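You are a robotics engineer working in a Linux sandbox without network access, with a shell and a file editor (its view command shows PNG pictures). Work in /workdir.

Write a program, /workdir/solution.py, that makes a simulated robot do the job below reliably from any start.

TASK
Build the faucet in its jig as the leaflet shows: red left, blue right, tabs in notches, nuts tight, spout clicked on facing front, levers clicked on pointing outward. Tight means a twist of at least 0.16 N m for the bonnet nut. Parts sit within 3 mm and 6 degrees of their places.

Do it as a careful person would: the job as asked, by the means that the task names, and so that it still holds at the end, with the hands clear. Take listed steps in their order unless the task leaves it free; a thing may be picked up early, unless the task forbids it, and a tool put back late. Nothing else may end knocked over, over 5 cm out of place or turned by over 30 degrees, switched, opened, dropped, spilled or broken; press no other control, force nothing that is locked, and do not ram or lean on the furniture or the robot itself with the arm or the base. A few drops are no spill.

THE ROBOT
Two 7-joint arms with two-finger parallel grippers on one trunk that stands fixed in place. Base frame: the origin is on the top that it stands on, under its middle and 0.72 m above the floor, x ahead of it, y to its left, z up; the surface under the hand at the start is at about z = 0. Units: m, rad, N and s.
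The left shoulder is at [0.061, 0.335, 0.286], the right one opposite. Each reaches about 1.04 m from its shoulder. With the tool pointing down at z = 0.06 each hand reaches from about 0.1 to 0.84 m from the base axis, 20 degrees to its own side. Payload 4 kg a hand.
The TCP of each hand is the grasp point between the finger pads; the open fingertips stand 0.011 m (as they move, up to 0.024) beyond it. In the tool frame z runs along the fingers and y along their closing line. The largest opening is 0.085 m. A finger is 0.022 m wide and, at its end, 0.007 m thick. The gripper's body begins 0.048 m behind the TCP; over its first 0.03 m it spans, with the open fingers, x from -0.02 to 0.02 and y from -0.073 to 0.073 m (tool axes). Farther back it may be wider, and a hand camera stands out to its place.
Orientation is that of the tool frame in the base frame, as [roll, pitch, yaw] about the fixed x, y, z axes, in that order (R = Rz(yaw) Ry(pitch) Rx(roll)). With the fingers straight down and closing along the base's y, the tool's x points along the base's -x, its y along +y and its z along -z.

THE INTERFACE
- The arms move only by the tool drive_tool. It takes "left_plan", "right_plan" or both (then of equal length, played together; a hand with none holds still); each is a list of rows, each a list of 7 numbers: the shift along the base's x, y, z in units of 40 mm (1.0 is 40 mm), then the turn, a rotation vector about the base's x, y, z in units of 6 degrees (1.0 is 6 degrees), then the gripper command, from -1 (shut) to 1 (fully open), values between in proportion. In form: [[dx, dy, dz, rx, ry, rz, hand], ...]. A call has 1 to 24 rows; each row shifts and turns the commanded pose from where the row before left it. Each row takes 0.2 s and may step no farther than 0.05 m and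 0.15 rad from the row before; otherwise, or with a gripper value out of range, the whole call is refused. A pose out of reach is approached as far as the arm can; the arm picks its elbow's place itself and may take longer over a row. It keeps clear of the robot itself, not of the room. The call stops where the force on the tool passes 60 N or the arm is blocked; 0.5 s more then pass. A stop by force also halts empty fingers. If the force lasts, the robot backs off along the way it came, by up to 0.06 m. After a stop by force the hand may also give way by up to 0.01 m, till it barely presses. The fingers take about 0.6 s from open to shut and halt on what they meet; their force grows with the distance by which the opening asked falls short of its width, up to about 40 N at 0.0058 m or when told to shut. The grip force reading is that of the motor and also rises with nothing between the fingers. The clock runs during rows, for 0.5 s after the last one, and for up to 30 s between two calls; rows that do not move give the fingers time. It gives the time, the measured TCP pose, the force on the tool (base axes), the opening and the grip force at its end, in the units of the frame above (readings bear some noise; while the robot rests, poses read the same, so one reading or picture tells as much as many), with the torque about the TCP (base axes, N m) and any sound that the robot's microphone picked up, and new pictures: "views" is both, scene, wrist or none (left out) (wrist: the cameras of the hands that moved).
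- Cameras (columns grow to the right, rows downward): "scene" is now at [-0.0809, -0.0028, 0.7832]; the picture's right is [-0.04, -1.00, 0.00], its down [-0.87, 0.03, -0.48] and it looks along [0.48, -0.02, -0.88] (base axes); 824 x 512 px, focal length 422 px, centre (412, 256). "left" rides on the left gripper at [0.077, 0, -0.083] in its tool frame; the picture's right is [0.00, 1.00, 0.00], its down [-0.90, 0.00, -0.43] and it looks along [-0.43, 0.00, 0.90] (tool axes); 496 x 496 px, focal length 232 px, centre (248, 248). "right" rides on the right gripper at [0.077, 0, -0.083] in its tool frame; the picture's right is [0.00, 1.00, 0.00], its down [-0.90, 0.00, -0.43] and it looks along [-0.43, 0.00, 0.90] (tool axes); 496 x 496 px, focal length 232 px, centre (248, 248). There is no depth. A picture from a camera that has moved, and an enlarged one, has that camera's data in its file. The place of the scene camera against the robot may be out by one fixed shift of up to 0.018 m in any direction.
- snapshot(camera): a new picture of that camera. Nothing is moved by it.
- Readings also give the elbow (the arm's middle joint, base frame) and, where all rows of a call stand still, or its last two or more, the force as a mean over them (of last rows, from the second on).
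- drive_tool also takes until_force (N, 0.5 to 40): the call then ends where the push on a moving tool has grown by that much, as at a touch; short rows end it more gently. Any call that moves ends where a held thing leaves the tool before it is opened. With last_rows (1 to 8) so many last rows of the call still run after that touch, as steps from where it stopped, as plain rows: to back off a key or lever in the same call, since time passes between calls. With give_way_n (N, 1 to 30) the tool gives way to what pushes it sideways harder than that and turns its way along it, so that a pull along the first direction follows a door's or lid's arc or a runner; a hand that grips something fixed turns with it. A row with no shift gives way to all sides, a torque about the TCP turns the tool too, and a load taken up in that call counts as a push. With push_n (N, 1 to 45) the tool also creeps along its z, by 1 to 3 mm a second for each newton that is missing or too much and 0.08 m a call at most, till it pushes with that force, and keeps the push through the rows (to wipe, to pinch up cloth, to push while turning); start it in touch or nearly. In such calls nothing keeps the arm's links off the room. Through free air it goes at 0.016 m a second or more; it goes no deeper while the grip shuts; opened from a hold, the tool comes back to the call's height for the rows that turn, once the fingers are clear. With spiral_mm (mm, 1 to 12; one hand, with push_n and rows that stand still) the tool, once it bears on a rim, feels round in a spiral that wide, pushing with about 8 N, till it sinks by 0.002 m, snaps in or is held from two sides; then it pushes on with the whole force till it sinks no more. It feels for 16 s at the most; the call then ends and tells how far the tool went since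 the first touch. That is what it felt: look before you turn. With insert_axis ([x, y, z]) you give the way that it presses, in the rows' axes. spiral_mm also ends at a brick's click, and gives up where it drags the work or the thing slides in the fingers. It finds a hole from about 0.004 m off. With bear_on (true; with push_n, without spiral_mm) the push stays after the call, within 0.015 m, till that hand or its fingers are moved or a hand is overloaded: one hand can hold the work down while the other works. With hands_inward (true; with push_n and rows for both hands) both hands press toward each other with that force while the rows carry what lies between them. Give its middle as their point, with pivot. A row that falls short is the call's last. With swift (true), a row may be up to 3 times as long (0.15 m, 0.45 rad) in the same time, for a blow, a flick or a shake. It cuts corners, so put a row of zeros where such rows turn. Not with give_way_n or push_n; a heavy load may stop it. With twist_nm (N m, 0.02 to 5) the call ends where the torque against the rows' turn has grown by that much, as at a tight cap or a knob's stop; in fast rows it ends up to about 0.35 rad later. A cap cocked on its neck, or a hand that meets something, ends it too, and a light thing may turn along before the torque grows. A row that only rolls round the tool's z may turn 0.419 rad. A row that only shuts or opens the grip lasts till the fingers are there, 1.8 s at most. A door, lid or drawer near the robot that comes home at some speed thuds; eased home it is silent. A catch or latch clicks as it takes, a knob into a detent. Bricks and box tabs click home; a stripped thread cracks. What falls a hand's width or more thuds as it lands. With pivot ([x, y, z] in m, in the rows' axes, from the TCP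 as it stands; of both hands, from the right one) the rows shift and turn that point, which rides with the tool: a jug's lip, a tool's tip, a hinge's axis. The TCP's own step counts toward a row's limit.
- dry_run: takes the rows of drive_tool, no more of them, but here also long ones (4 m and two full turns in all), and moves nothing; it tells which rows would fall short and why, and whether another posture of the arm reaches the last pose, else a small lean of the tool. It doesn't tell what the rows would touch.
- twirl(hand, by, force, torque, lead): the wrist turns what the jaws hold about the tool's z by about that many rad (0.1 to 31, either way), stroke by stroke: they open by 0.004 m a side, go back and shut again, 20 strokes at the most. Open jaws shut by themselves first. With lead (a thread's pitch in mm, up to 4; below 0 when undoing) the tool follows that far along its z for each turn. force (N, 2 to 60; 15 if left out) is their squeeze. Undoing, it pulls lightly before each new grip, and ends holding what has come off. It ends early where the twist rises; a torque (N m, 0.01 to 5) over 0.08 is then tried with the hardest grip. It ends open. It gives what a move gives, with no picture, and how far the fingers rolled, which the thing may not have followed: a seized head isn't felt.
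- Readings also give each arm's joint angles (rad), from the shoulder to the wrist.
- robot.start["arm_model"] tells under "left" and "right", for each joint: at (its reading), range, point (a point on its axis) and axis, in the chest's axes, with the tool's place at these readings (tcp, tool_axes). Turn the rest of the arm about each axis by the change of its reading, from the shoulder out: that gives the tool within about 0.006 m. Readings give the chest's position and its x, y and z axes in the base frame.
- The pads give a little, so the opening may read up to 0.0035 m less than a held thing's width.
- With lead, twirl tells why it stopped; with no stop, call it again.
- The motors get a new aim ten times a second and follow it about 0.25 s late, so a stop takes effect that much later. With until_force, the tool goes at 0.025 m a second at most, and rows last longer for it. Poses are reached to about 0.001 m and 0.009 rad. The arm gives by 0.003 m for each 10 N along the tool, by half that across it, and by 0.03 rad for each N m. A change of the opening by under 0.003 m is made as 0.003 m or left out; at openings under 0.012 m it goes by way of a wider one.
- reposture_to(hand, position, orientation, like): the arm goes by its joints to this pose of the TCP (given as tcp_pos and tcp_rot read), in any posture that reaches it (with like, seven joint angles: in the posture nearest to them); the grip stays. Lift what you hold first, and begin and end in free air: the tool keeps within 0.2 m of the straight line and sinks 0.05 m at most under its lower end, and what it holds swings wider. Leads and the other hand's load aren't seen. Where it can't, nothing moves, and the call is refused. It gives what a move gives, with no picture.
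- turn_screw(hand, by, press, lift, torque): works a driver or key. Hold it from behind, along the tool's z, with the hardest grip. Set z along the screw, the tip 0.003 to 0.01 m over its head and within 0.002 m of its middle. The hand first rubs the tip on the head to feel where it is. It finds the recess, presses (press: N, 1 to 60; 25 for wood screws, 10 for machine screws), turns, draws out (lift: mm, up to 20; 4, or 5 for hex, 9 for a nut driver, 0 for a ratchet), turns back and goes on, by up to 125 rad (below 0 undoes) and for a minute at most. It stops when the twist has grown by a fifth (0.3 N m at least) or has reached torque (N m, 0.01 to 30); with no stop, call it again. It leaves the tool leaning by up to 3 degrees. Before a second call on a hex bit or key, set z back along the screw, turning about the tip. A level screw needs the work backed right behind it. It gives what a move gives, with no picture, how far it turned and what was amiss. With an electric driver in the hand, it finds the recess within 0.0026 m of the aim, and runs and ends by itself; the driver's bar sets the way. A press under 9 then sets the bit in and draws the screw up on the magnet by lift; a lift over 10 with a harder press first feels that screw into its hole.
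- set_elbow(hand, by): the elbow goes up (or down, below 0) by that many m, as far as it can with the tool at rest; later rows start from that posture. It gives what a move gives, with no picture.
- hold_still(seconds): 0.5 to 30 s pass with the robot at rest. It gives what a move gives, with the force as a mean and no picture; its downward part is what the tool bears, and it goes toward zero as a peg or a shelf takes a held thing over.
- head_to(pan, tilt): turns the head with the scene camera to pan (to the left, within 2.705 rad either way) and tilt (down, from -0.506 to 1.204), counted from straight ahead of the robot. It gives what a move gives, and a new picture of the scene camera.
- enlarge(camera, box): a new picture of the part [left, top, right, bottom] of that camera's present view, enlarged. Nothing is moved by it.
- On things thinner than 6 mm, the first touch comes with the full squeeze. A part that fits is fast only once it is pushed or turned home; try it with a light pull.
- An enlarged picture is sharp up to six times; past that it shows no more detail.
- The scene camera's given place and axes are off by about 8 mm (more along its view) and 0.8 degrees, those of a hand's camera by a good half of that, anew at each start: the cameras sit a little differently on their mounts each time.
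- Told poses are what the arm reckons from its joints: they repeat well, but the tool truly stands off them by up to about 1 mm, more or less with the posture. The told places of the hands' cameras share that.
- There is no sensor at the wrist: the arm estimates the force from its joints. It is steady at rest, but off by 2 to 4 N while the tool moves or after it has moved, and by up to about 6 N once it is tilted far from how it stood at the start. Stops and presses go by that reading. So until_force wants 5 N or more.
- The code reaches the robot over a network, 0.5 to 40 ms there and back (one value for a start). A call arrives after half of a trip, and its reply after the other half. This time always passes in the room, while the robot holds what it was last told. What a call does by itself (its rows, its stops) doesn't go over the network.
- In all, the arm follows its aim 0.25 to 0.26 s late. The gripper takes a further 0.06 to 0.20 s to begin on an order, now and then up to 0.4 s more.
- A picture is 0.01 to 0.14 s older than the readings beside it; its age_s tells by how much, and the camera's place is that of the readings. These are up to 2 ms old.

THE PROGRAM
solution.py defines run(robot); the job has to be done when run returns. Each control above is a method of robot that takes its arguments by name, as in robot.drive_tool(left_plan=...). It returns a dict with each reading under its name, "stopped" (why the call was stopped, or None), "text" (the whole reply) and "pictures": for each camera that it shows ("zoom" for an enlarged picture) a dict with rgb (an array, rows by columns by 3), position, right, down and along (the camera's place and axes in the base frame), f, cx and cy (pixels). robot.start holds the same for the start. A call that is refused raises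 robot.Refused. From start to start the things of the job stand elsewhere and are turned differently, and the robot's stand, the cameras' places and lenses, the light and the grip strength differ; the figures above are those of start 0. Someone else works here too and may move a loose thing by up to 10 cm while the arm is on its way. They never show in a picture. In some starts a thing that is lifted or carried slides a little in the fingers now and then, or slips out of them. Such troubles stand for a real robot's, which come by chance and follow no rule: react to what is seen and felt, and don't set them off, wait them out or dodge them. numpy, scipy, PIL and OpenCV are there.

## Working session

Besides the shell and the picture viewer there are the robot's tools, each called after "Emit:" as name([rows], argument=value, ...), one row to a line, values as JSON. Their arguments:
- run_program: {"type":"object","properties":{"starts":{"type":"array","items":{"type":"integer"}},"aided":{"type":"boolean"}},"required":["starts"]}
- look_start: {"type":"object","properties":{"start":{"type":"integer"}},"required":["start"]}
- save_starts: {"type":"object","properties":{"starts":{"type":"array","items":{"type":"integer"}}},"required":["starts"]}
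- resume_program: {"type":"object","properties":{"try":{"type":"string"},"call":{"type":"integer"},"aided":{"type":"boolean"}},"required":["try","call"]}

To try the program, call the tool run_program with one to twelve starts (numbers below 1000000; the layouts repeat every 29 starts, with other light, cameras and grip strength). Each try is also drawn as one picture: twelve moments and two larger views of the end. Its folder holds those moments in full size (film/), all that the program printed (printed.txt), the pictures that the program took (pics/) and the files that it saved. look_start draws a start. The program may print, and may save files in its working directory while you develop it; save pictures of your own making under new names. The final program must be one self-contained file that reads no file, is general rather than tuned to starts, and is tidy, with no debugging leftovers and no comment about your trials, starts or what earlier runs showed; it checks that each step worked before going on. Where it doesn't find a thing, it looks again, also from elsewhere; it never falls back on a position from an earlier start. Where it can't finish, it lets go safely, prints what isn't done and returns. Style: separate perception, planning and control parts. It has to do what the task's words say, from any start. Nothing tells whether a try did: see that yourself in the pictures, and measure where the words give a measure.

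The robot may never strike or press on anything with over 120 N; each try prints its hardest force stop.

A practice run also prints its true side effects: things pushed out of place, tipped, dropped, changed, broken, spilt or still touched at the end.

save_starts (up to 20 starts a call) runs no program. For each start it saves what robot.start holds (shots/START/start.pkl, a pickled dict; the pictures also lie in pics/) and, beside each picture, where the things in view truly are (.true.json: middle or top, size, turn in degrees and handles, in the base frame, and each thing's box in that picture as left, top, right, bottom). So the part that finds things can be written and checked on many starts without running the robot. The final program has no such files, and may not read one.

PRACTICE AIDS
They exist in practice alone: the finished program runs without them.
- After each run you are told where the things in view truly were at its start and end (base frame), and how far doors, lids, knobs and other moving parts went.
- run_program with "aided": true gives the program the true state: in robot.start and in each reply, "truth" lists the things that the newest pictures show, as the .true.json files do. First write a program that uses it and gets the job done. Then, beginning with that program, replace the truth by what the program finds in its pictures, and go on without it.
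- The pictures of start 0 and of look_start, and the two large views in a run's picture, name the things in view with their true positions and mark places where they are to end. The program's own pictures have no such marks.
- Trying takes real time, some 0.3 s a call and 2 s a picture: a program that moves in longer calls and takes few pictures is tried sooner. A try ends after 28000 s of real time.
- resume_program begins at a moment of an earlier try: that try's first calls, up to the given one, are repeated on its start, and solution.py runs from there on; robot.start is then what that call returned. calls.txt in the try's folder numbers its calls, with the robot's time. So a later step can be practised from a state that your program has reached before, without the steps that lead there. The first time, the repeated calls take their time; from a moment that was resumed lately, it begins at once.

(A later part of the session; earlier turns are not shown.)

```bash
cd /workdir && wc -l src/*.py && cat build.sh && cat tail.py
```

```text
   301 src/a_geometry.py
   261 src/b_shapes.py
   507 src/c_perception.py
   461 src/d_planning.py
   558 src/e_control.py
  2088 total
#!/bin/sh
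# ./build.sh: faucet.py and a dev solution.py; ./build.sh final: the clean solution.py
cd /workdir; cat src/[a-z]_*.py > faucet.py
if [ "$1" = final ]; then cp faucet.py solution.py; else cat faucet.py tail.py > solution.py; fi


# ---- dev tail ----
import pickle, time, sys, os, traceback
np.set_printoptions(precision=1, suppress=True, linewidth=200)
_D = dict(depth=0, calls=0, looks=[], truth=None, b=None, t0=time.time(), wait=0.0, f=None, marks=[])
_NAME = {'red cartridge':'red valve cartridge','blue cartridge':'blue valve cartridge','ring':'packing ring','nut':'bonnet nut','bell':'handle bell','collar':'spout collar','rod':'lift rod','spout':'gooseneck spout','red lever':'red dot lever','blue lever':'blue dot lever'}
_YAW0 = {'red cartridge':90,'blue cartridge':90,'spout':-90,'red lever':180}
def _log(*a):
    if _D['f'] is None: _D['f'] = open('log.txt', 'w')
    _D['f'].write('%4d ' % _D['calls'] + ' ' * _D['depth'] + ' '.join(str(round(x, 2)) if isinstance(x, (float, np.floating)) else str(x) for x in a) + '\n'); _D['f'].flush()
def _pp(p): return np.r_[p[:3, 3], lean(p), heading(p[:3, 0])]
def _terr(part, pose=None):
    T = [t for t in _D['truth'] or [] if t['name'] == _NAME[part.kind.name]]
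    if not T: return ''
    p = Thing(part.shape, part.pose if pose is None else pose); n = part.kind.name
    t = min(T, key=lambda t: np.linalg.norm(np.array(t['centre']) * 1000 - p.middle))
    per = {'nut':60,'cartridge':180,'lever':360,'spout':360}.get(n.split()[-1])
    yaw = wrap(heading(p.pose[:3, 0]) - t['yaw'] - _YAW0.get(n, 0), per) if per and t['tilt'] < 45 else 0
    return 'ERR' + str(np.r_[p.middle - np.array(t['centre']) * 1000, lean(p.pose) - t['tilt'], yaw])
class _Proxy:
    def __init__(s, r): s._r = r; s.start = r.start; s.Refused = r.Refused; _D['truth'] = r.start.get('truth')
    def __getattr__(s, n):
        f = getattr(s._r, n)
        def call(**k):
            t = time.time(); _D['calls'] += 1
            try: r = f(**k)
            except Exception as e: _log('REFUSED', n, e); raise
            _D['wait'] += time.time() - t
            if r.get('pictures') and 'truth' in r: _D['truth'] = r['truth']
            if n == 'dry_run': _log('dry_run', r['text'][:300].replace('\n', ' | '))
            elif n != 'enlarge':
                h = k.get('hand') or ('left' if 'left_plan' in k else 'right')
                ex = [l for l in r['text'].splitlines() if l.startswith('heard') or 'reach' in l or 'felt' in l or 'note' in l]
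                if r.get('stopped') or ex or len(k) > 1:
                    _log('.', n, {a: b for a, b in k.items() if 'plan' not in a and a not in ('hand', 'insert_axis')}, 't', r['time_s'], np.array(r[h + '_tcp_pos']) * 1000, 'F', np.array(r[h + '_ft_force']), 'w', r[h + '_opening'] * 1000, str(r.get('stopped'))[:70], [e[:150] for e in ex] or '')
            return r
        return call
def _wrap(owner, name, before=None, after=None):
    f = getattr(owner, name) if owner else globals()[name]
    def g(*a, **k):
        if before: _log(name, *before(*a, **k))
        _D['depth'] += bool(before); t = time.process_time()
        try: r = f(*a, **k)
        except Setback as e:
            if not getattr(e, 'seen', 0): e.seen = 1; _log('SETBACK', name, e)
            raise
        finally: _D['depth'] -= bool(before)
        if after:
            x = after(r, *a, **k)
            if x is not None: _log('<' + name, *x, '(%.1fs)' % (time.process_time() - t) if time.process_time() - t > 1 else '')
        return r
    setattr(owner, name, g) if owner else globals().__setitem__(name, g)
def _snap(b):
    w = b.world
    return dict(board=w.board.pose.copy(), body=w.body.pose.copy(), loose=[(p.kind.name, p.pose.copy()) for p in w.loose], mounted=[(p.kind.name, p.pose.copy()) for p in w.mounted],
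                held=b.held and (b.held.kind.name, b.in_hand.copy()), offset=b.arm.lens.offset.copy(), gains=b.arm.lens.gains.copy(), hand=b.arm.hand, filled=[p.name for p in b.filled], calls=_D['calls'])
def _look(v, arm, *a, **k):
    tag = [f.name for f in traceback.extract_stack() if f.name not in ('g', '_look')][-4:]
    _D['looks'].append(dict(png=cv2.imencode('.png', v.rgb, [16, 1])[1], told=v.told, focal=v.focal, centre=v.centre, tool=arm.pose, opening=arm.opening, tag=tag, truth=_D['truth'], **_snap(_D['b'])))
    return [len(_D['looks']) - 1, arm.state]
_wrap(Arm, 'look', after=_look)
_init = Builder.__init__
def _binit(s, r): _init(s, r); _D['b'] = s
Builder.__init__ = _binit
def _mark(b, place): _D['marks'].append(_snap(b)); return [place.name, '=' * 20, 't', b.arm.reply['time_s'], 'cpu', time.process_time(), 'wait', _D['wait']]
_wrap(Builder, 'fill', before=_mark)
for _n in ('survey', 'inspect', 'examine', 'take', 'set_down', 'insert', 'drive_home', 'press', 'rework', 'make_safe', 'learn_kit', 'review', 'make_room', 'look_on'):
    if hasattr(Builder, _n): _wrap(Builder, _n, before=lambda *a, **k: [])
_wrap(Builder, 'take', after=lambda r, b, p, t: ['opening', b.arm.opening, 'of', t.grasp.width])
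_wrap(Builder, 'examine', after=lambda r, b, p, pl: ['off place', np.array(pl.error(b.world, p.pose)), 'fast', p.fast, _terr(p)])
_wrap(Builder, 'push_on', after=lambda r, b, pl, *a: ['at', np.array(pl.error(b.world, b.arm.pose @ b.in_hand))])
_wrap(Builder, 'hold_at', after=lambda r, b, pose: ['miss', (b.arm.pose @ b.in_hand - pose)[:3, 3], rotation_vector(b.arm.pose @ b.in_hand @ inverse(pose))])
_wrap(None, 'locate', after=lambda r, kind, views, *a, **k: [kind.name, r[0], *([_pp(r[1].pose), _terr(r[1])] if r[1] else [])])
_wrap(None, 'find_board', after=lambda r, w, *a: [r, _pp(w.board.pose)])
_wrap(None, 'calibrate', after=lambda r, w, c, *a: [r, _pp(w.body.pose), _pp(w.board.pose), c[0].lens.offset[:3, 3], rotation_vector(c[0].lens.offset)])
_wrap(None, 'refit_body', after=lambda r, w, *a, **k: [r, _pp(w.body.pose)])
_wrap(None, 'spot_parts', before=lambda *a, **k: [], after=lambda r, *a, **k: [[p.kind.name for p in r]])
_wrap(None, 'quality', after=lambda r, p, *a, **k: [r, _pp(p.pose), _terr(p) if isinstance(p, Part) else ''] if sys._getframe(2).f_code.co_name != 'fit_in_hand' else None)
def _fih(r, p, v, *a):
    c = inverse(v.hand.pose) @ p.pose @ inverse(_D['b'].in_hand); o = _D['b'].in_hand[:3, 3]
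    return [r, 'change', apply(c, o) - o, rotation_vector(c), _terr(p)]
_wrap(None, 'fit_in_hand', after=_fih)
def _ps(r, w, reach, p, *a):
    t = r[0]
    return ['mounts', r[1], 'cost', t.cost, 'w', t.grasp.width, 'lean', lean(t.goal), 'open', t.opening, t.release, reach.state(p.pose @ t.grasp.pose), reach.state(t.goal @ t.grasp.pose)] if t else ['NONE']
_wrap(None, 'plan_step', after=_ps)
_wrap(None, 'plan_route', after=lambda r, *a: None if r is not None else ['NONE', a[2], a[3]])
_mv = Arm.move
def _move(arm, pose, *a, **k):
    if sys._getframe(1).f_code.co_name == 'bear_down':
        r = _mv(arm, pose, *a, **k); _log('bear aim', arm.aim[:3], 'at', arm.pose[:3, 3], 'F', arm.force, r or ''); return r
    if sys._getframe(1).f_code.co_name != 'settle': return _mv(arm, pose, *a, **k)
    p0, a0 = arm.pose, to_pose(arm.aim); r = _mv(arm, pose, *a, **k); p1 = arm.pose
    _log('settle asked', (pose - a0)[:3, 3].round(1), rotation_vector(pose @ inverse(a0)), 'got', (p1 - p0)[:3, 3], rotation_vector(p1 @ inverse(p0)), 'lag', (p1 - pose)[:3, 3], rotation_vector(p1 @ inverse(pose)))
    return r
Arm.move = _move
_ch = Builder.check_hold
def _check_hold(b, stopped):
    try: _ch(b, stopped)
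    except Setback: _log('SLIP at', b.arm.state, 'in', [f.name for f in traceback.extract_stack() if f.name != 'g'][-5:-1]); raise
Builder.check_hold = _check_hold
_run = run
def run(robot):
    try:
        if os.path.exists('/workdir/hook.py'): exec(open('/workdir/hook.py').read(), globals())
        _run(_Proxy(robot))
    except Exception: _log(traceback.format_exc()); print(traceback.format_exc()[-600:])
    finally:
        import resource; _log('RSS', resource.getrusage(0).ru_maxrss // 1024)
        _log('END cpu', time.process_time(), 'wait', _D['wait'], 'real', time.time() - _D['t0'])
        pickle.dump(dict(looks=_D['looks'], marks=_D['marks']), open('looks.pkl', 'wb'))
```

```bash
cd /workdir && cat src/a_geometry.py src/b_shapes.py
```

```text
"""Assemble a two-handle faucet in its jig.

Lengths are in mm, angles in degrees, poses are 4 x 4 matrices in the base frame.
The parts of this file: geometry, the kit's shapes, perception, planning, control.
"""
import functools
import heapq
import itertools
from dataclasses import dataclass

import cv2
import numpy as np
from scipy.spatial.transform import Rotation

cv2.setNumThreads(1)

# ======================================================================================
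# Geometry
# ======================================================================================

UP = np.array([0.0, 0.0, 1.0])


def shift(x=0.0, y=0.0, z=0.0):
    pose = np.eye(4)
    pose[:3, 3] = x, y, z
    return pose


def turn(x=0.0, y=0.0, z=0.0):
    """The pose that only rotates, by this rotation vector."""
    pose = np.eye(4)
    pose[:3, :3] = cv2.Rodrigues(np.radians([x, y, z], dtype=float))[0]
    return pose


def inverse(pose):
    return cv2.invert(pose)[1]


def apply(pose, points):
    return np.asarray(points) @ pose[:3, :3].T + pose[:3, 3]


def placed(pose, position):
    """The same attitude at another position."""
    pose = pose.copy()
    pose[:3, 3] = position
    return pose


def rotation_vector(pose):
    return Rotation.from_matrix(pose[:3, :3]).as_rotvec(degrees=True)


def unit(vectors):
    return vectors / np.maximum(np.linalg.norm(vectors, axis=-1, keepdims=True), 1e-9)


def dot(a, b):
    return np.einsum('...i,...i->...', a, b)


def angle_between(a, b):
    return np.degrees(np.arccos(np.clip(dot(unit(a), unit(b)), -1, 1)))


def heading(vector):
    return np.degrees(np.arctan2(vector[..., 1], vector[..., 0]))


def wrap(angle, period=360.0):
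    return (angle + period / 2) % period - period / 2


def ramp(value, zero, one):
    return np.clip((value - zero) / (one - zero), 0, 1)


# Materials, as the cameras tell them apart.
PLAIN, RED, BLUE, BRASS, WHITE, DARK, STEEL, MAT, WOOD = range(9)


class Solid:
    """A profile swept round the z axis: round or with flat sides, and stretched along x.

    The profile lists (radius, z) counterclockwise. A third entry changes the material from
    that corner on. With `half`, only the side y > 0 is there.
    """

    def __init__(self, profile, material=PLAIN, sides=0, stretch=0.0, half=False, step=1.5):
        self.sides, self.stretch, self.half = sides, stretch, half
        corners, materials = [], []
        for corner in profile:
            material = corner[2] if len(corner) > 2 else material
            corners.append(corner[:2])
            materials.append(material)
        self.corners = np.array(corners, float)
        self._tabulate_distance()
        self._mesh(materials, step)

    def _tabulate_distance(self):
        low, high = self.corners.min(0), self.corners.max(0)
        self.cell = max(0.2, (high - low).max() / 300)
        self.origin = np.array([-2.0, low[1] - 6])
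        width, height = ((high + 6 - self.origin) / self.cell).astype(int)
        outline = self.corners - [5, 0] * (self.corners[:, :1] == 0)
        inside = np.zeros((height, width), np.uint8)
        cv2.fillPoly(inside, [np.round((outline - self.origin) / self.cell * 16).astype(np.int32)],
                     1, shift=4)
        depth, gap = (cv2.distanceTransform(m, cv2.DIST_L2, 5) for m in (inside, 1 - inside))
        self.table = (gap - np.maximum(depth - 1, 0)) * self.cell

    def _ring(self, step):
        """Vertices round the axis, as core + radius * mitre."""
        radius = self.corners[:, 0].max()
        count = self.sides or 4 * max(5, round(np.pi * radius / step / 2))
        angles = (np.arange(count + 1) + 0.5) * 2 * np.pi / count
        if self.half:
            angles = np.linspace(0, np.pi, count // 2 + 1)
        mitre = np.c_[np.cos(angles), np.sin(angles)] / (np.cos(np.pi / count) if self.sides else 1)
        core = np.sign(mitre) * [self.stretch, 0]
        lengths = np.linalg.norm(np.diff(core + radius * mitre, axis=0), axis=1)
        return subdivide(np.c_[core, mitre], np.round(lengths / step))[0]

    def _mesh(self, materials, step):
        corners = self.corners if self.corners[0, 0] == 0 else np.r_[self.corners, self.corners[:1]]
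        lengths = np.linalg.norm(np.diff(corners, axis=0), axis=1)
        stations, segment = subdivide(corners, np.round(lengths / step))
        ring = self._ring(step)
        grid = np.zeros((len(stations), len(ring), 3))
        grid[..., :2] = ring[:, :2] + np.maximum(stations[:, 0, None, None], 0.01) * ring[:, 2:]
        grid[..., 2] = stations[:, 1, None]
        self.grid = grid
        self.centres = (grid[1:, 1:] + grid[1:, :-1] + grid[:-1, 1:] + grid[:-1, :-1]) / 4
        self.areas = np.cross(grid[1:, 1:] - grid[:-1, :-1], grid[1:, :-1] - grid[:-1, 1:]) / 2
        self.materials = np.repeat(np.array(materials)[segment, None], len(ring) - 1, axis=1)

    def edges(self):
        """Mesh edges: middle, vector, and the normal and material of the face on each side."""
        faces = np.dstack([unit(self.areas), self.materials])
        first = int(self.corners[0, 0] == 0)
        groups = [(self.grid[:-1, :-1], self.grid[:-1, 1:], np.roll(faces, 1, 0), np.s_[first:]),
                  (self.grid[:-1, :-1], self.grid[1:, :-1], np.roll(faces, 1, 1), np.s_[:, int(self.half):])]
        rows = np.concatenate([np.dstack([(a + b) / 2, b - a, faces, other])[keep].reshape(-1, 14)
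                               for a, b, other, keep in groups])
        return rows[np.abs(rows[:, 6:10] - rows[:, 10:14]).max(1) > 1e-3]

    def distance(self, points):
        """Signed distance of points from the surface."""
        x, y = np.abs(points[:, 0]) - self.stretch, np.abs(points[:, 1])
        if self.sides == 4:
            radius = np.maximum(x, y)
        elif self.sides == 6:
            radius = np.maximum(x, 0.5 * x + 0.866 * y)
        else:
            radius = np.hypot(np.maximum(x, 0), y)
        u, v = (radius - self.origin[0]) / self.cell, (points[:, 2] - self.origin[1]) / self.cell
        height, width = self.table.shape
        uc, vc = np.minimum(u, width - 1), np.clip(v, 0, height - 1)
        distance = self.table[(vc + 0.5).astype(int), (uc + 0.5).astype(int)]
        distance = distance + np.hypot(u - uc, v - vc) * self.cell
        return np.maximum(distance, -points[:, 1]) if self.half else distance


def subdivide(rows, pieces):
    """Split each step between rows into so many pieces; also tell each piece's step."""
    pieces = np.maximum(pieces, 1).astype(int)
    step = np.repeat(np.arange(len(pieces)), pieces)
    share = np.concatenate([np.arange(n) / n for n in pieces])[:, None]
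    return np.r_[rows[step] * (1 - share) + rows[step + 1] * share, rows[-1:]], step


def lathe(profile, material=PLAIN, at=np.eye(4), **options):
    return Solid(profile, material, **options), at


def post(radius, low, high, material=PLAIN, at=np.eye(4), **options):
    return lathe([(0, low), (radius, low), (radius, high), (0, high)], material, at, **options)


def box(x, y, z, material=PLAIN, at=np.eye(4), **options):
    """A box between the given pairs of bounds."""
    half_x, half_y = (x[1] - x[0]) / 2, (y[1] - y[0]) / 2
    frame = at @ shift(np.mean(x), np.mean(y)) @ turn(z=90 * (half_y > half_x))
    return post(min(half_x, half_y), *z, material, frame, sides=4, stretch=abs(half_x - half_y), **options)


class Shape:
    """Solids joined into one rigid thing."""

    def __init__(self, *pieces):
        self.pieces = pieces
        self.inverses = [inverse(frame) for _, frame in pieces]
        self.clouds = [apply(frame, solid.grid.reshape(-1, 3)) for solid, frame in pieces]
        self.bounds = np.array([[cloud.min(0), cloud.max(0)] for cloud in self.clouds])
        self.low, self.high = self.bounds[:, 0].min(0), self.bounds[:, 1].max(0)
        self.middle = (self.low + self.high) / 2
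        self.radius = max(np.linalg.norm(cloud - self.middle, axis=1).max() for cloud in self.clouds)

    def distance(self, points, limit=15.0):
        """Signed distance of points from the surface, up to a limit."""
        result = np.full(len(points), limit)
        x, y, z = np.ascontiguousarray(points.T)
        for (solid, _), back, (low, high) in zip(self.pieces, self.inverses, self.bounds):
            low, high = low - limit, high + limit
            near = np.flatnonzero((x > low[0]) & (x < high[0]) & (y > low[1]) & (y < high[1])
                                  & (z > low[2]) & (z < high[2]))
            if len(near):
                result[near] = np.minimum(result[near], solid.distance(apply(back, points[near])))
        return result

    def hides(self, points, eye):
        """Which points have some of this shape between them and the eye."""
        rays = unit(eye - points)
        along = dot(self.middle - points, rays)
        half = np.sqrt(np.maximum(self.radius ** 2 - dot(self.middle - points, self.middle - points)
                                  + along ** 2, 0))
        start = np.maximum(along - half, 0) + 0.8
        end = np.minimum(along + half, np.linalg.norm(eye - points, axis=1) - 30)
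        hidden = np.zeros(len(points), bool)
        todo = np.flatnonzero(start < end)
        if len(todo):
            count = int(min((end - start)[todo].max() / 2, 40)) + 2
            reach = start[todo, None] + (end - start)[todo, None] * np.linspace(0, 1, count) ** 1.3
            samples = points[todo, None] + reach[..., None] * rays[todo, None]
            hidden[todo] = self.distance(samples.reshape(-1, 3), 0.0).reshape(-1, count).min(1) < -0.3
        return hidden

    def _exposed(self, rows_of, vectors):
        """Rows of all solids (a point, then vectors), less those inside another solid."""
        kept = []
        for index, (solid, frame) in enumerate(self.pieces):
            rows = rows_of(solid)
            rows[:, :3] = apply(frame, rows[:, :3])
            for k in vectors:
                rows[:, k:k + 3] = rows[:, k:k + 3] @ frame[:3, :3].T
            for other, back in enumerate(self.inverses):
                if other != index:
                    depth = self.pieces[other][0].distance(apply(back, rows[:, :3]))
                    rows = rows[depth > (0.01 if other > index else -0.1)]
            kept.append(rows)
        return np.concatenate(kept)

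    def edges(self):
        return self._exposed(Solid.edges, (3, 6, 10))

    def creases(self):
        edges = self.edges
        return (dot(edges[:, 6:9], edges[:, 10:13]) < 0.8) | (edges[:, 9] != edges[:, 13])

    def faces(self):
        """Mesh faces: middle, area vector and material."""
        return self._exposed(lambda s: np.dstack([s.centres, s.areas, s.materials]).reshape(-1, 7), (3,))

    def points(self):
        """Points spread over the surface, some 3 mm apart at least."""
        cloud = np.concatenate(self.clouds)
        return cloud[np.unique(np.round(cloud / 3), axis=0, return_index=True)[1]]


@dataclass(eq=False)
class Thing:
    shape: Shape
    pose: np.ndarray

    @property
    def middle(self):
        return apply(self.pose, self.shape.middle)

    @property
    def points(self):
        return apply(self.pose, self.shape.points)

    def distance(self, points, limit=15.0):
        return self.shape.distance(apply(inverse(self.pose), points), limit)

    def hides(self, points, eye):
        back = inverse(self.pose)
        return self.shape.hides(apply(back, points), apply(back, eye))


def joined(*things):
    """Things as one rigid thing, in the frame of the first."""
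    pose = things[0].pose
    return Thing(Shape(*[(solid, inverse(pose) @ thing.pose @ frame)
                         for thing in things for solid, frame in thing.shape.pieces]), pose)


def lean(pose):
    """How far a frame's z axis is from straight up."""
    return angle_between(pose[:3, 2], UP)


def levelled(pose):
    """The pose turned about its origin till its z axis is straight up."""
    return placed(turn(*unit(np.cross(pose[:3, 2], UP)) * lean(pose)) @ pose, pose[:3, 3])


# ======================================================================================
# The kit and the robot's hand. A part's frame has z up its axis and its origin at its foot.
# ======================================================================================

MAT_TOP = 12.0
BOARD_HALF = np.array([320.0, 135.0])
JIG = shift(0, -70)                      # the body's frame in the board's; the front is toward -y
HOLDERS = dict(rod=[shift(-220, 45, MAT_TOP)], spout=[shift(-40, 50, MAT_TOP)],
               ring=[shift(-210, y, 20) for y in (-90, -25)],
               lever=[shift(x, -85, MAT_TOP) @ turn(z=90) for x in (225, 285)])
SEAT_X, GUIDE_Y, DECK_TOP = 51.0, 23.0, 64.0
LEVER_ARM = shift(0, 0, 15) @ turn(y=86.5)


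def cartridge_shape(colour):
    """The tabs point along x."""
    return Shape(
        lathe([(0, 0), (7.4, 0), (9, 1.6), (9, 13.3, DARK), (9, 14.4, colour), (9, 26.1), (4.35, 26.1, BRASS),
               (4.35, 58), (3.4, 60), (0, 60)], colour, step=1.0),
        box((-11.8, 11.8), (-1.8, 1.8), (21.1, 26.09), colour, step=0.7))


def ring_shape():
    return Shape(lathe([(5.2, 0), (11.65, 0), (11.65, 3.9), (5.2, 3.9)], WHITE, step=1.0))


def nut_shape():
    """Two of the flats face along x."""
    return Shape(lathe([(0, 13), (11, 13), (11, 0), (14.3, 0), (15.5, 1.2), (15.5, 15), (14.2, 16), (0, 16)],
                       BRASS, sides=6),
                 post(5.55, 14, 16.05, DARK, step=1.0))


def bell_shape():
    return Shape(lathe([(0, 40), (18, 36), (21.5, 0), (23.6, 0), (23.6, 3.3), (21.8, 6.3), (21.1, 29), (19.5, 36.7),
                        (15, 43), (10.7, 46), (6.2, 46, DARK), (0, 46)], STEEL))


def collar_shape():
    return Shape(lathe([(0, 0), (9.1, 0, STEEL), (17.1, 0), (17, 9), (14.3, 13.8), (13.5, 22), (9.1, 22, PLAIN),
                        (9.1, 0.3, DARK), (0, 0.3)], DARK, step=1.2))


def rod_shape():
    return Shape(lathe([(0, 0), (2.2, 0), (2.2, 58.2), (6.8, 63), (6.8, 74), (4.5, 78), (0, 78)], STEEL, step=1.2))


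def spout_shape():
    """The arch leads toward x."""
    bend, rise, tube = 45, 82, 10.4
    circle = [(bend + tube * np.cos(a), tube * np.sin(a)) for a in np.arange(28) * np.pi / 14]
    riser = [(tube, rise + 1), (0, rise + 1)]
    return Shape(
        lathe(circle, STEEL, shift(bend, 0, rise) @ turn(x=90), half=True, step=3),
        lathe([(0, 20), (8.6, 20), (8.6, 0), (12, 0), (12, 22), (tube, 23), *riser], STEEL, step=2),
        lathe([(0, 60), (11.7, 60), (11.7, 73), (tube, 74), *riser], STEEL, shift(2 * bend), step=2))


def lever_shape(colour):
    """The arm points along x."""
    return Shape(
        lathe([(0, 12), (4.5, 12), (4.5, 0), (9.8, 0), (11.2, 1.5), (11.2, 20), (9.5, 22.2),
               (7.65, 22.3, colour), (7.6, 22.7), (0, 22.7)], STEEL, step=1.2),
        lathe([(0, 8), (3.5, 8), (3.5, 12), (5.7, 56.5), (4, 59.2), (0, 59.2)], STEEL, LEVER_ARM, step=1.2))


def body_shape():
    """Its frame lies on the table under the spigot."""
    seat = [(9.9, 63), (12.4, 63), (12.4, 90), (9.9, 90)]
    return Shape(
        lathe([(0, 53), (28, 53), (28, 61), (27, 63.2), (25, DECK_TOP), (0, DECK_TOP)], STEEL,
              stretch=SEAT_X, step=2.5),
        lathe(seat, BRASS, shift(-SEAT_X)), lathe(seat, BRASS, shift(SEAT_X)),
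        lathe([(4.7, 63), (8.4, 63), (8.4, 102), (7, 104), (4.7, 104)], BRASS, step=1.2),
        lathe([(2.6, 63), (5, 63), (5, 88), (3.7, 88, DARK), (2.6, 85)], STEEL, shift(0, GUIDE_Y), step=1.2))


def board_shape():
    """Its frame lies on the table under its middle."""
    half = BOARD_HALF[1]
    return Shape(lathe([(0, 0), (half, 0), (half, MAT_TOP), (half - 8, MAT_TOP, MAT), (0, MAT_TOP)], WOOD,
                       sides=4, stretch=BOARD_HALF[0] - half, step=6))


def fixtures_shape():
    """The jig, holders and rests on the board."""
    pieces = [box((-91, 91), (-35, 35), (11, 52), WOOD, JIG, step=4),
              lathe([(3, -1), (8, -1), (8, 22), (3, 22)], WOOD, HOLDERS['rod'][0], step=2),
              post(11.5, -1, 59.5, WOOD, HOLDERS['spout'][0] @ shift(90), step=2)]
    for at in HOLDERS['ring']:
        pieces += [lathe([(0, -9), (7.5, -9), (7.5, 0), (4, 0), (4, 6.5), (0, 6.5)], WOOD, at),
                   lathe([(9.7, -9), (13.5, -9), (13.5, 1), (9.7, 1)], WOOD, at @ shift(60), step=2)]
    for at in HOLDERS['lever']:
        pieces += [post(3.7, -1, 10, WOOD, at), box((46, 58), (-8, 8), (-1, 12), WOOD, at, step=2)]
    return Shape(*pieces)


def leaflet_shape():
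    """The room behind the board in which the leaflet leans."""
    return Shape(box((-340, 340), (0, 40), (-10, 340), at=shift(0, 146) @ turn(x=-35.7), step=40))


def trunk_shape():
    """Drawn tight, since the robot keeps clear of itself on its own."""
    return Shape(post(46, 0, 55, step=10), box((-50, 98), (-22, 22), (74, 113), step=15),
                 box((-120, 42), (-20.5, 20.5), (50, 800), step=40),
                 *[post(50, 0, 330, at=shift(60, y), step=30) for y in (-330, 330)])


def fingertip(opening):
    """How far the fingertips stand beyond the TCP."""
    return 24 - 57 * (1 - np.sqrt(1 - (opening / 114 - 0.103) ** 2))


def link(start, end, half_width):
    """A bar of the gripper between two points (y, z) of the tool frame."""
    y, z = np.subtract(end, start)
    frame = shift(0, *start) @ turn(x=np.degrees(np.arctan2(-y, z)))
    return box((-half_width, half_width), (-6, 6), (-3, np.hypot(y, z) + 3), at=frame, step=6)


@functools.cache
def palm_pieces():
    return (box((-20, 20), (-25, 25), (-100, -48), step=7), box((-20, 20), (-72, 72), (-92, -68), step=9),
            post(38, -140, -98, step=12), post(48, -370, -140, step=20),
            box((-52, -30), (-15, 15), (-120, -83), step=8), box((65, 99), (-15, 15), (-115, -83), step=8),
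            box((35, 80), (-50, 50), (-175, -133), step=12))


@functools.cache
def gripper_shape(opening):
    """The hand with its camera and wrist, in the tool frame."""
    y, tip = opening / 2, fingertip(opening)
    finger = [box((-11, 11), (y, y + 7), (tip - 37.5, tip), step=3),
              box((-8, 8), (y + 7, y + 14), (tip - 40, tip - 6.5), step=4),
              link((y + 10, tip - 42), (y + 27, tip - 46), 15),
              link((y + 27, tip - 46), (64, -76), 15),
              link((y + 8, tip - 45), (13, -80), 20)]
    return Shape(*finger, *[(solid, turn(z=180) @ frame) for solid, frame in finger], *palm_pieces())


def around(count, span=360):
    return np.arange(count) * span / count


def attitudes(*families):
    """Rotations from (tilt, headings of the tilt, spins about the part's own axis)."""
    return [turn(z=lean) @ turn(y=tilt) @ turn(z=spin)
            for tilt, leans, spins in families for lean in leans for spin in spins]


@dataclass
class Waist:
    """A length of an axis of a part by which the fingers can take it."""
    low: float
    high: float
    width: float
    tip: float                   # where on the axis the fingertips should end
    spins: dict = None           # the turns of the hand about the axis that suit, with their costs; else any
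    crosswise: np.ndarray = None  # its frame, where that is not the part's own


@dataclass(eq=False)
class Kind:
    """What is known of a kind of part before it is seen."""
    name: str
    shape: Shape
    colour: int                  # the material that gives it away
    waists: list                 # it is mounted by the first
    rests: list                  # the attitudes that it commonly rests in
    tumbles: list                # further attitudes that it may have after a fall
    pitch: float = 20            # how far the hand may lean from its axis in mounting it
    steadiness: float = 24       # how far askew it may be let go and still settle upright; 0: it can't stand

    @property
    def holders(self):
        return HOLDERS.get(self.name.split()[-1], [])


def make_kinds():
    upright, inverted = (0, [0], [0]), (180, [0], [0])
    flats = Waist(1, 15, 31, 4, dict.fromkeys(around(6) + 30, 0))
    corners = Waist(1, 15, 35.2, 4, dict.fromkeys(around(6), 3))
    riser = Waist(40, 82, 20.8, 68, {0: 0, 180: 1.5, **{sign * spin: 3 for sign in (1, -1) for spin in range(60, 121, 15)}})
    hub = Waist(2, 20, 22.6, 5, {180: 0, 0: 1, 160: 1.5, -160: 1.5, 20: 2, -20: 2})
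    arm = [Waist(low, low + 22, width, low, crosswise=LEVER_ARM) for low, width in ((14, 9.4), (26, 10.6), (37, 11.4))]
    kinds = [
        Kind('ring', ring_shape(), WHITE, [Waist(0, 4, 23.2, -0.5)],
             attitudes(upright), attitudes((25, around(8), [0]), (50, around(12), [0])), pitch=10),
        Kind('nut', nut_shape(), BRASS, [flats, corners],
             attitudes((0, [0], around(5, 60))),
             attitudes((22, around(8), around(3, 60)), (90, around(18), [0]), (180, [0], around(5, 60))),
             pitch=0),
        Kind('bell', bell_shape(), STEEL, [Waist(7, 29, 44.2, 13)],
             attitudes(upright, (12, around(6), [0]), (22, around(12), [0])),
             attitudes((40, around(12), [0]), (94, around(24), [0]), inverted)),
        Kind('collar', collar_shape(), STEEL, [Waist(0, 9, 34, 2.5)],
             attitudes(upright, (17, around(6), [0]), (32, around(12), [0])),
             attitudes((90, around(24), [0]), (105, around(24), [0]), inverted)),
        Kind('rod', rod_shape(), STEEL, [Waist(63, 74, 13.6, 60)],
             attitudes(upright), attitudes((86, around(48), [0])), pitch=60, steadiness=0),
        Kind('spout', spout_shape(), STEEL, [riser],
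             attitudes((0, [0], around(48))), attitudes((90, around(48), [90, -90])), pitch=60, steadiness=0)]
    for name, colour in (('red', RED), ('blue', BLUE)):
        kinds += [
            Kind(name + ' cartridge', cartridge_shape(colour), colour, [Waist(28, 58, 8.8, 28.5)],
                 attitudes((0, [0], around(12, 180)), (90, around(30), [55, 90, 125])),
                 attitudes((15, around(8), around(4, 180)), (75, around(24), [90]), (105, around(24), [90])),
                 pitch=10, steadiness=4),
            Kind(name + ' lever', lever_shape(colour), colour, [hub, *arm],
                 attitudes(*[(tilt, around(36), [0]) for tilt in (0, 15, 28)]),
                 attitudes((90, around(36), [85, -85]), (180, around(36), [0])))]
    return {kind.name: kind for kind in kinds}


class Part(Thing):
    def __init__(self, kind, pose):
        super().__init__(kind.shape, pose)
        self.kind = kind
        self.fast = False            # it has clicked on, or has been screwed tight
        self.staged = False          # it has been put down for a better grip


class World:
    """Where the things stand, as last seen."""

    def __init__(self):
        self.board, self.fixtures, self.leaflet, self.body, self.trunk = (
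            Thing(shape(), np.eye(4))
            for shape in (board_shape, fixtures_shape, leaflet_shape, body_shape, trunk_shape))
        self.loose, self.mounted = [], []
        self.phantoms = []           # parts that seemed to show from afar, but not from close by
        self.put_board(np.eye(4))

    def put_board(self, pose, with_body=True):
        self.board.pose = self.fixtures.pose = self.leaflet.pose = pose
        if with_body:
            self.body.pose = pose @ JIG

    def put_body(self, pose):
        change = pose @ inverse(self.body.pose)
        for thing in [self.body, *self.mounted]:
            thing.pose = change @ thing.pose

    def things(self, but=None):
        """All that stands on the table or the board."""
        things = [self.fixtures, self.body, self.leaflet, self.trunk, *self.mounted, *self.loose]
        return [thing for thing in things if thing is not but]

    def floor(self, points):
        """The height of the table or the board under these points."""
        local = apply(inverse(self.board.pose), points)
        return MAT_TOP * (np.abs(local[..., :2]) < BOARD_HALF + 1).all(-1)

    def resting(self, shape, attitude, place):
        """The pose of a shape in that attitude with its middle over a place, and standing on the floor."""
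        pose = placed(attitude, np.r_[place[:2], 0] - attitude[:3, :3] @ shape.middle)
        points = apply(pose, shape.points)
        return shift(z=np.max(self.floor(points) - points[:, 2])) @ pose
```

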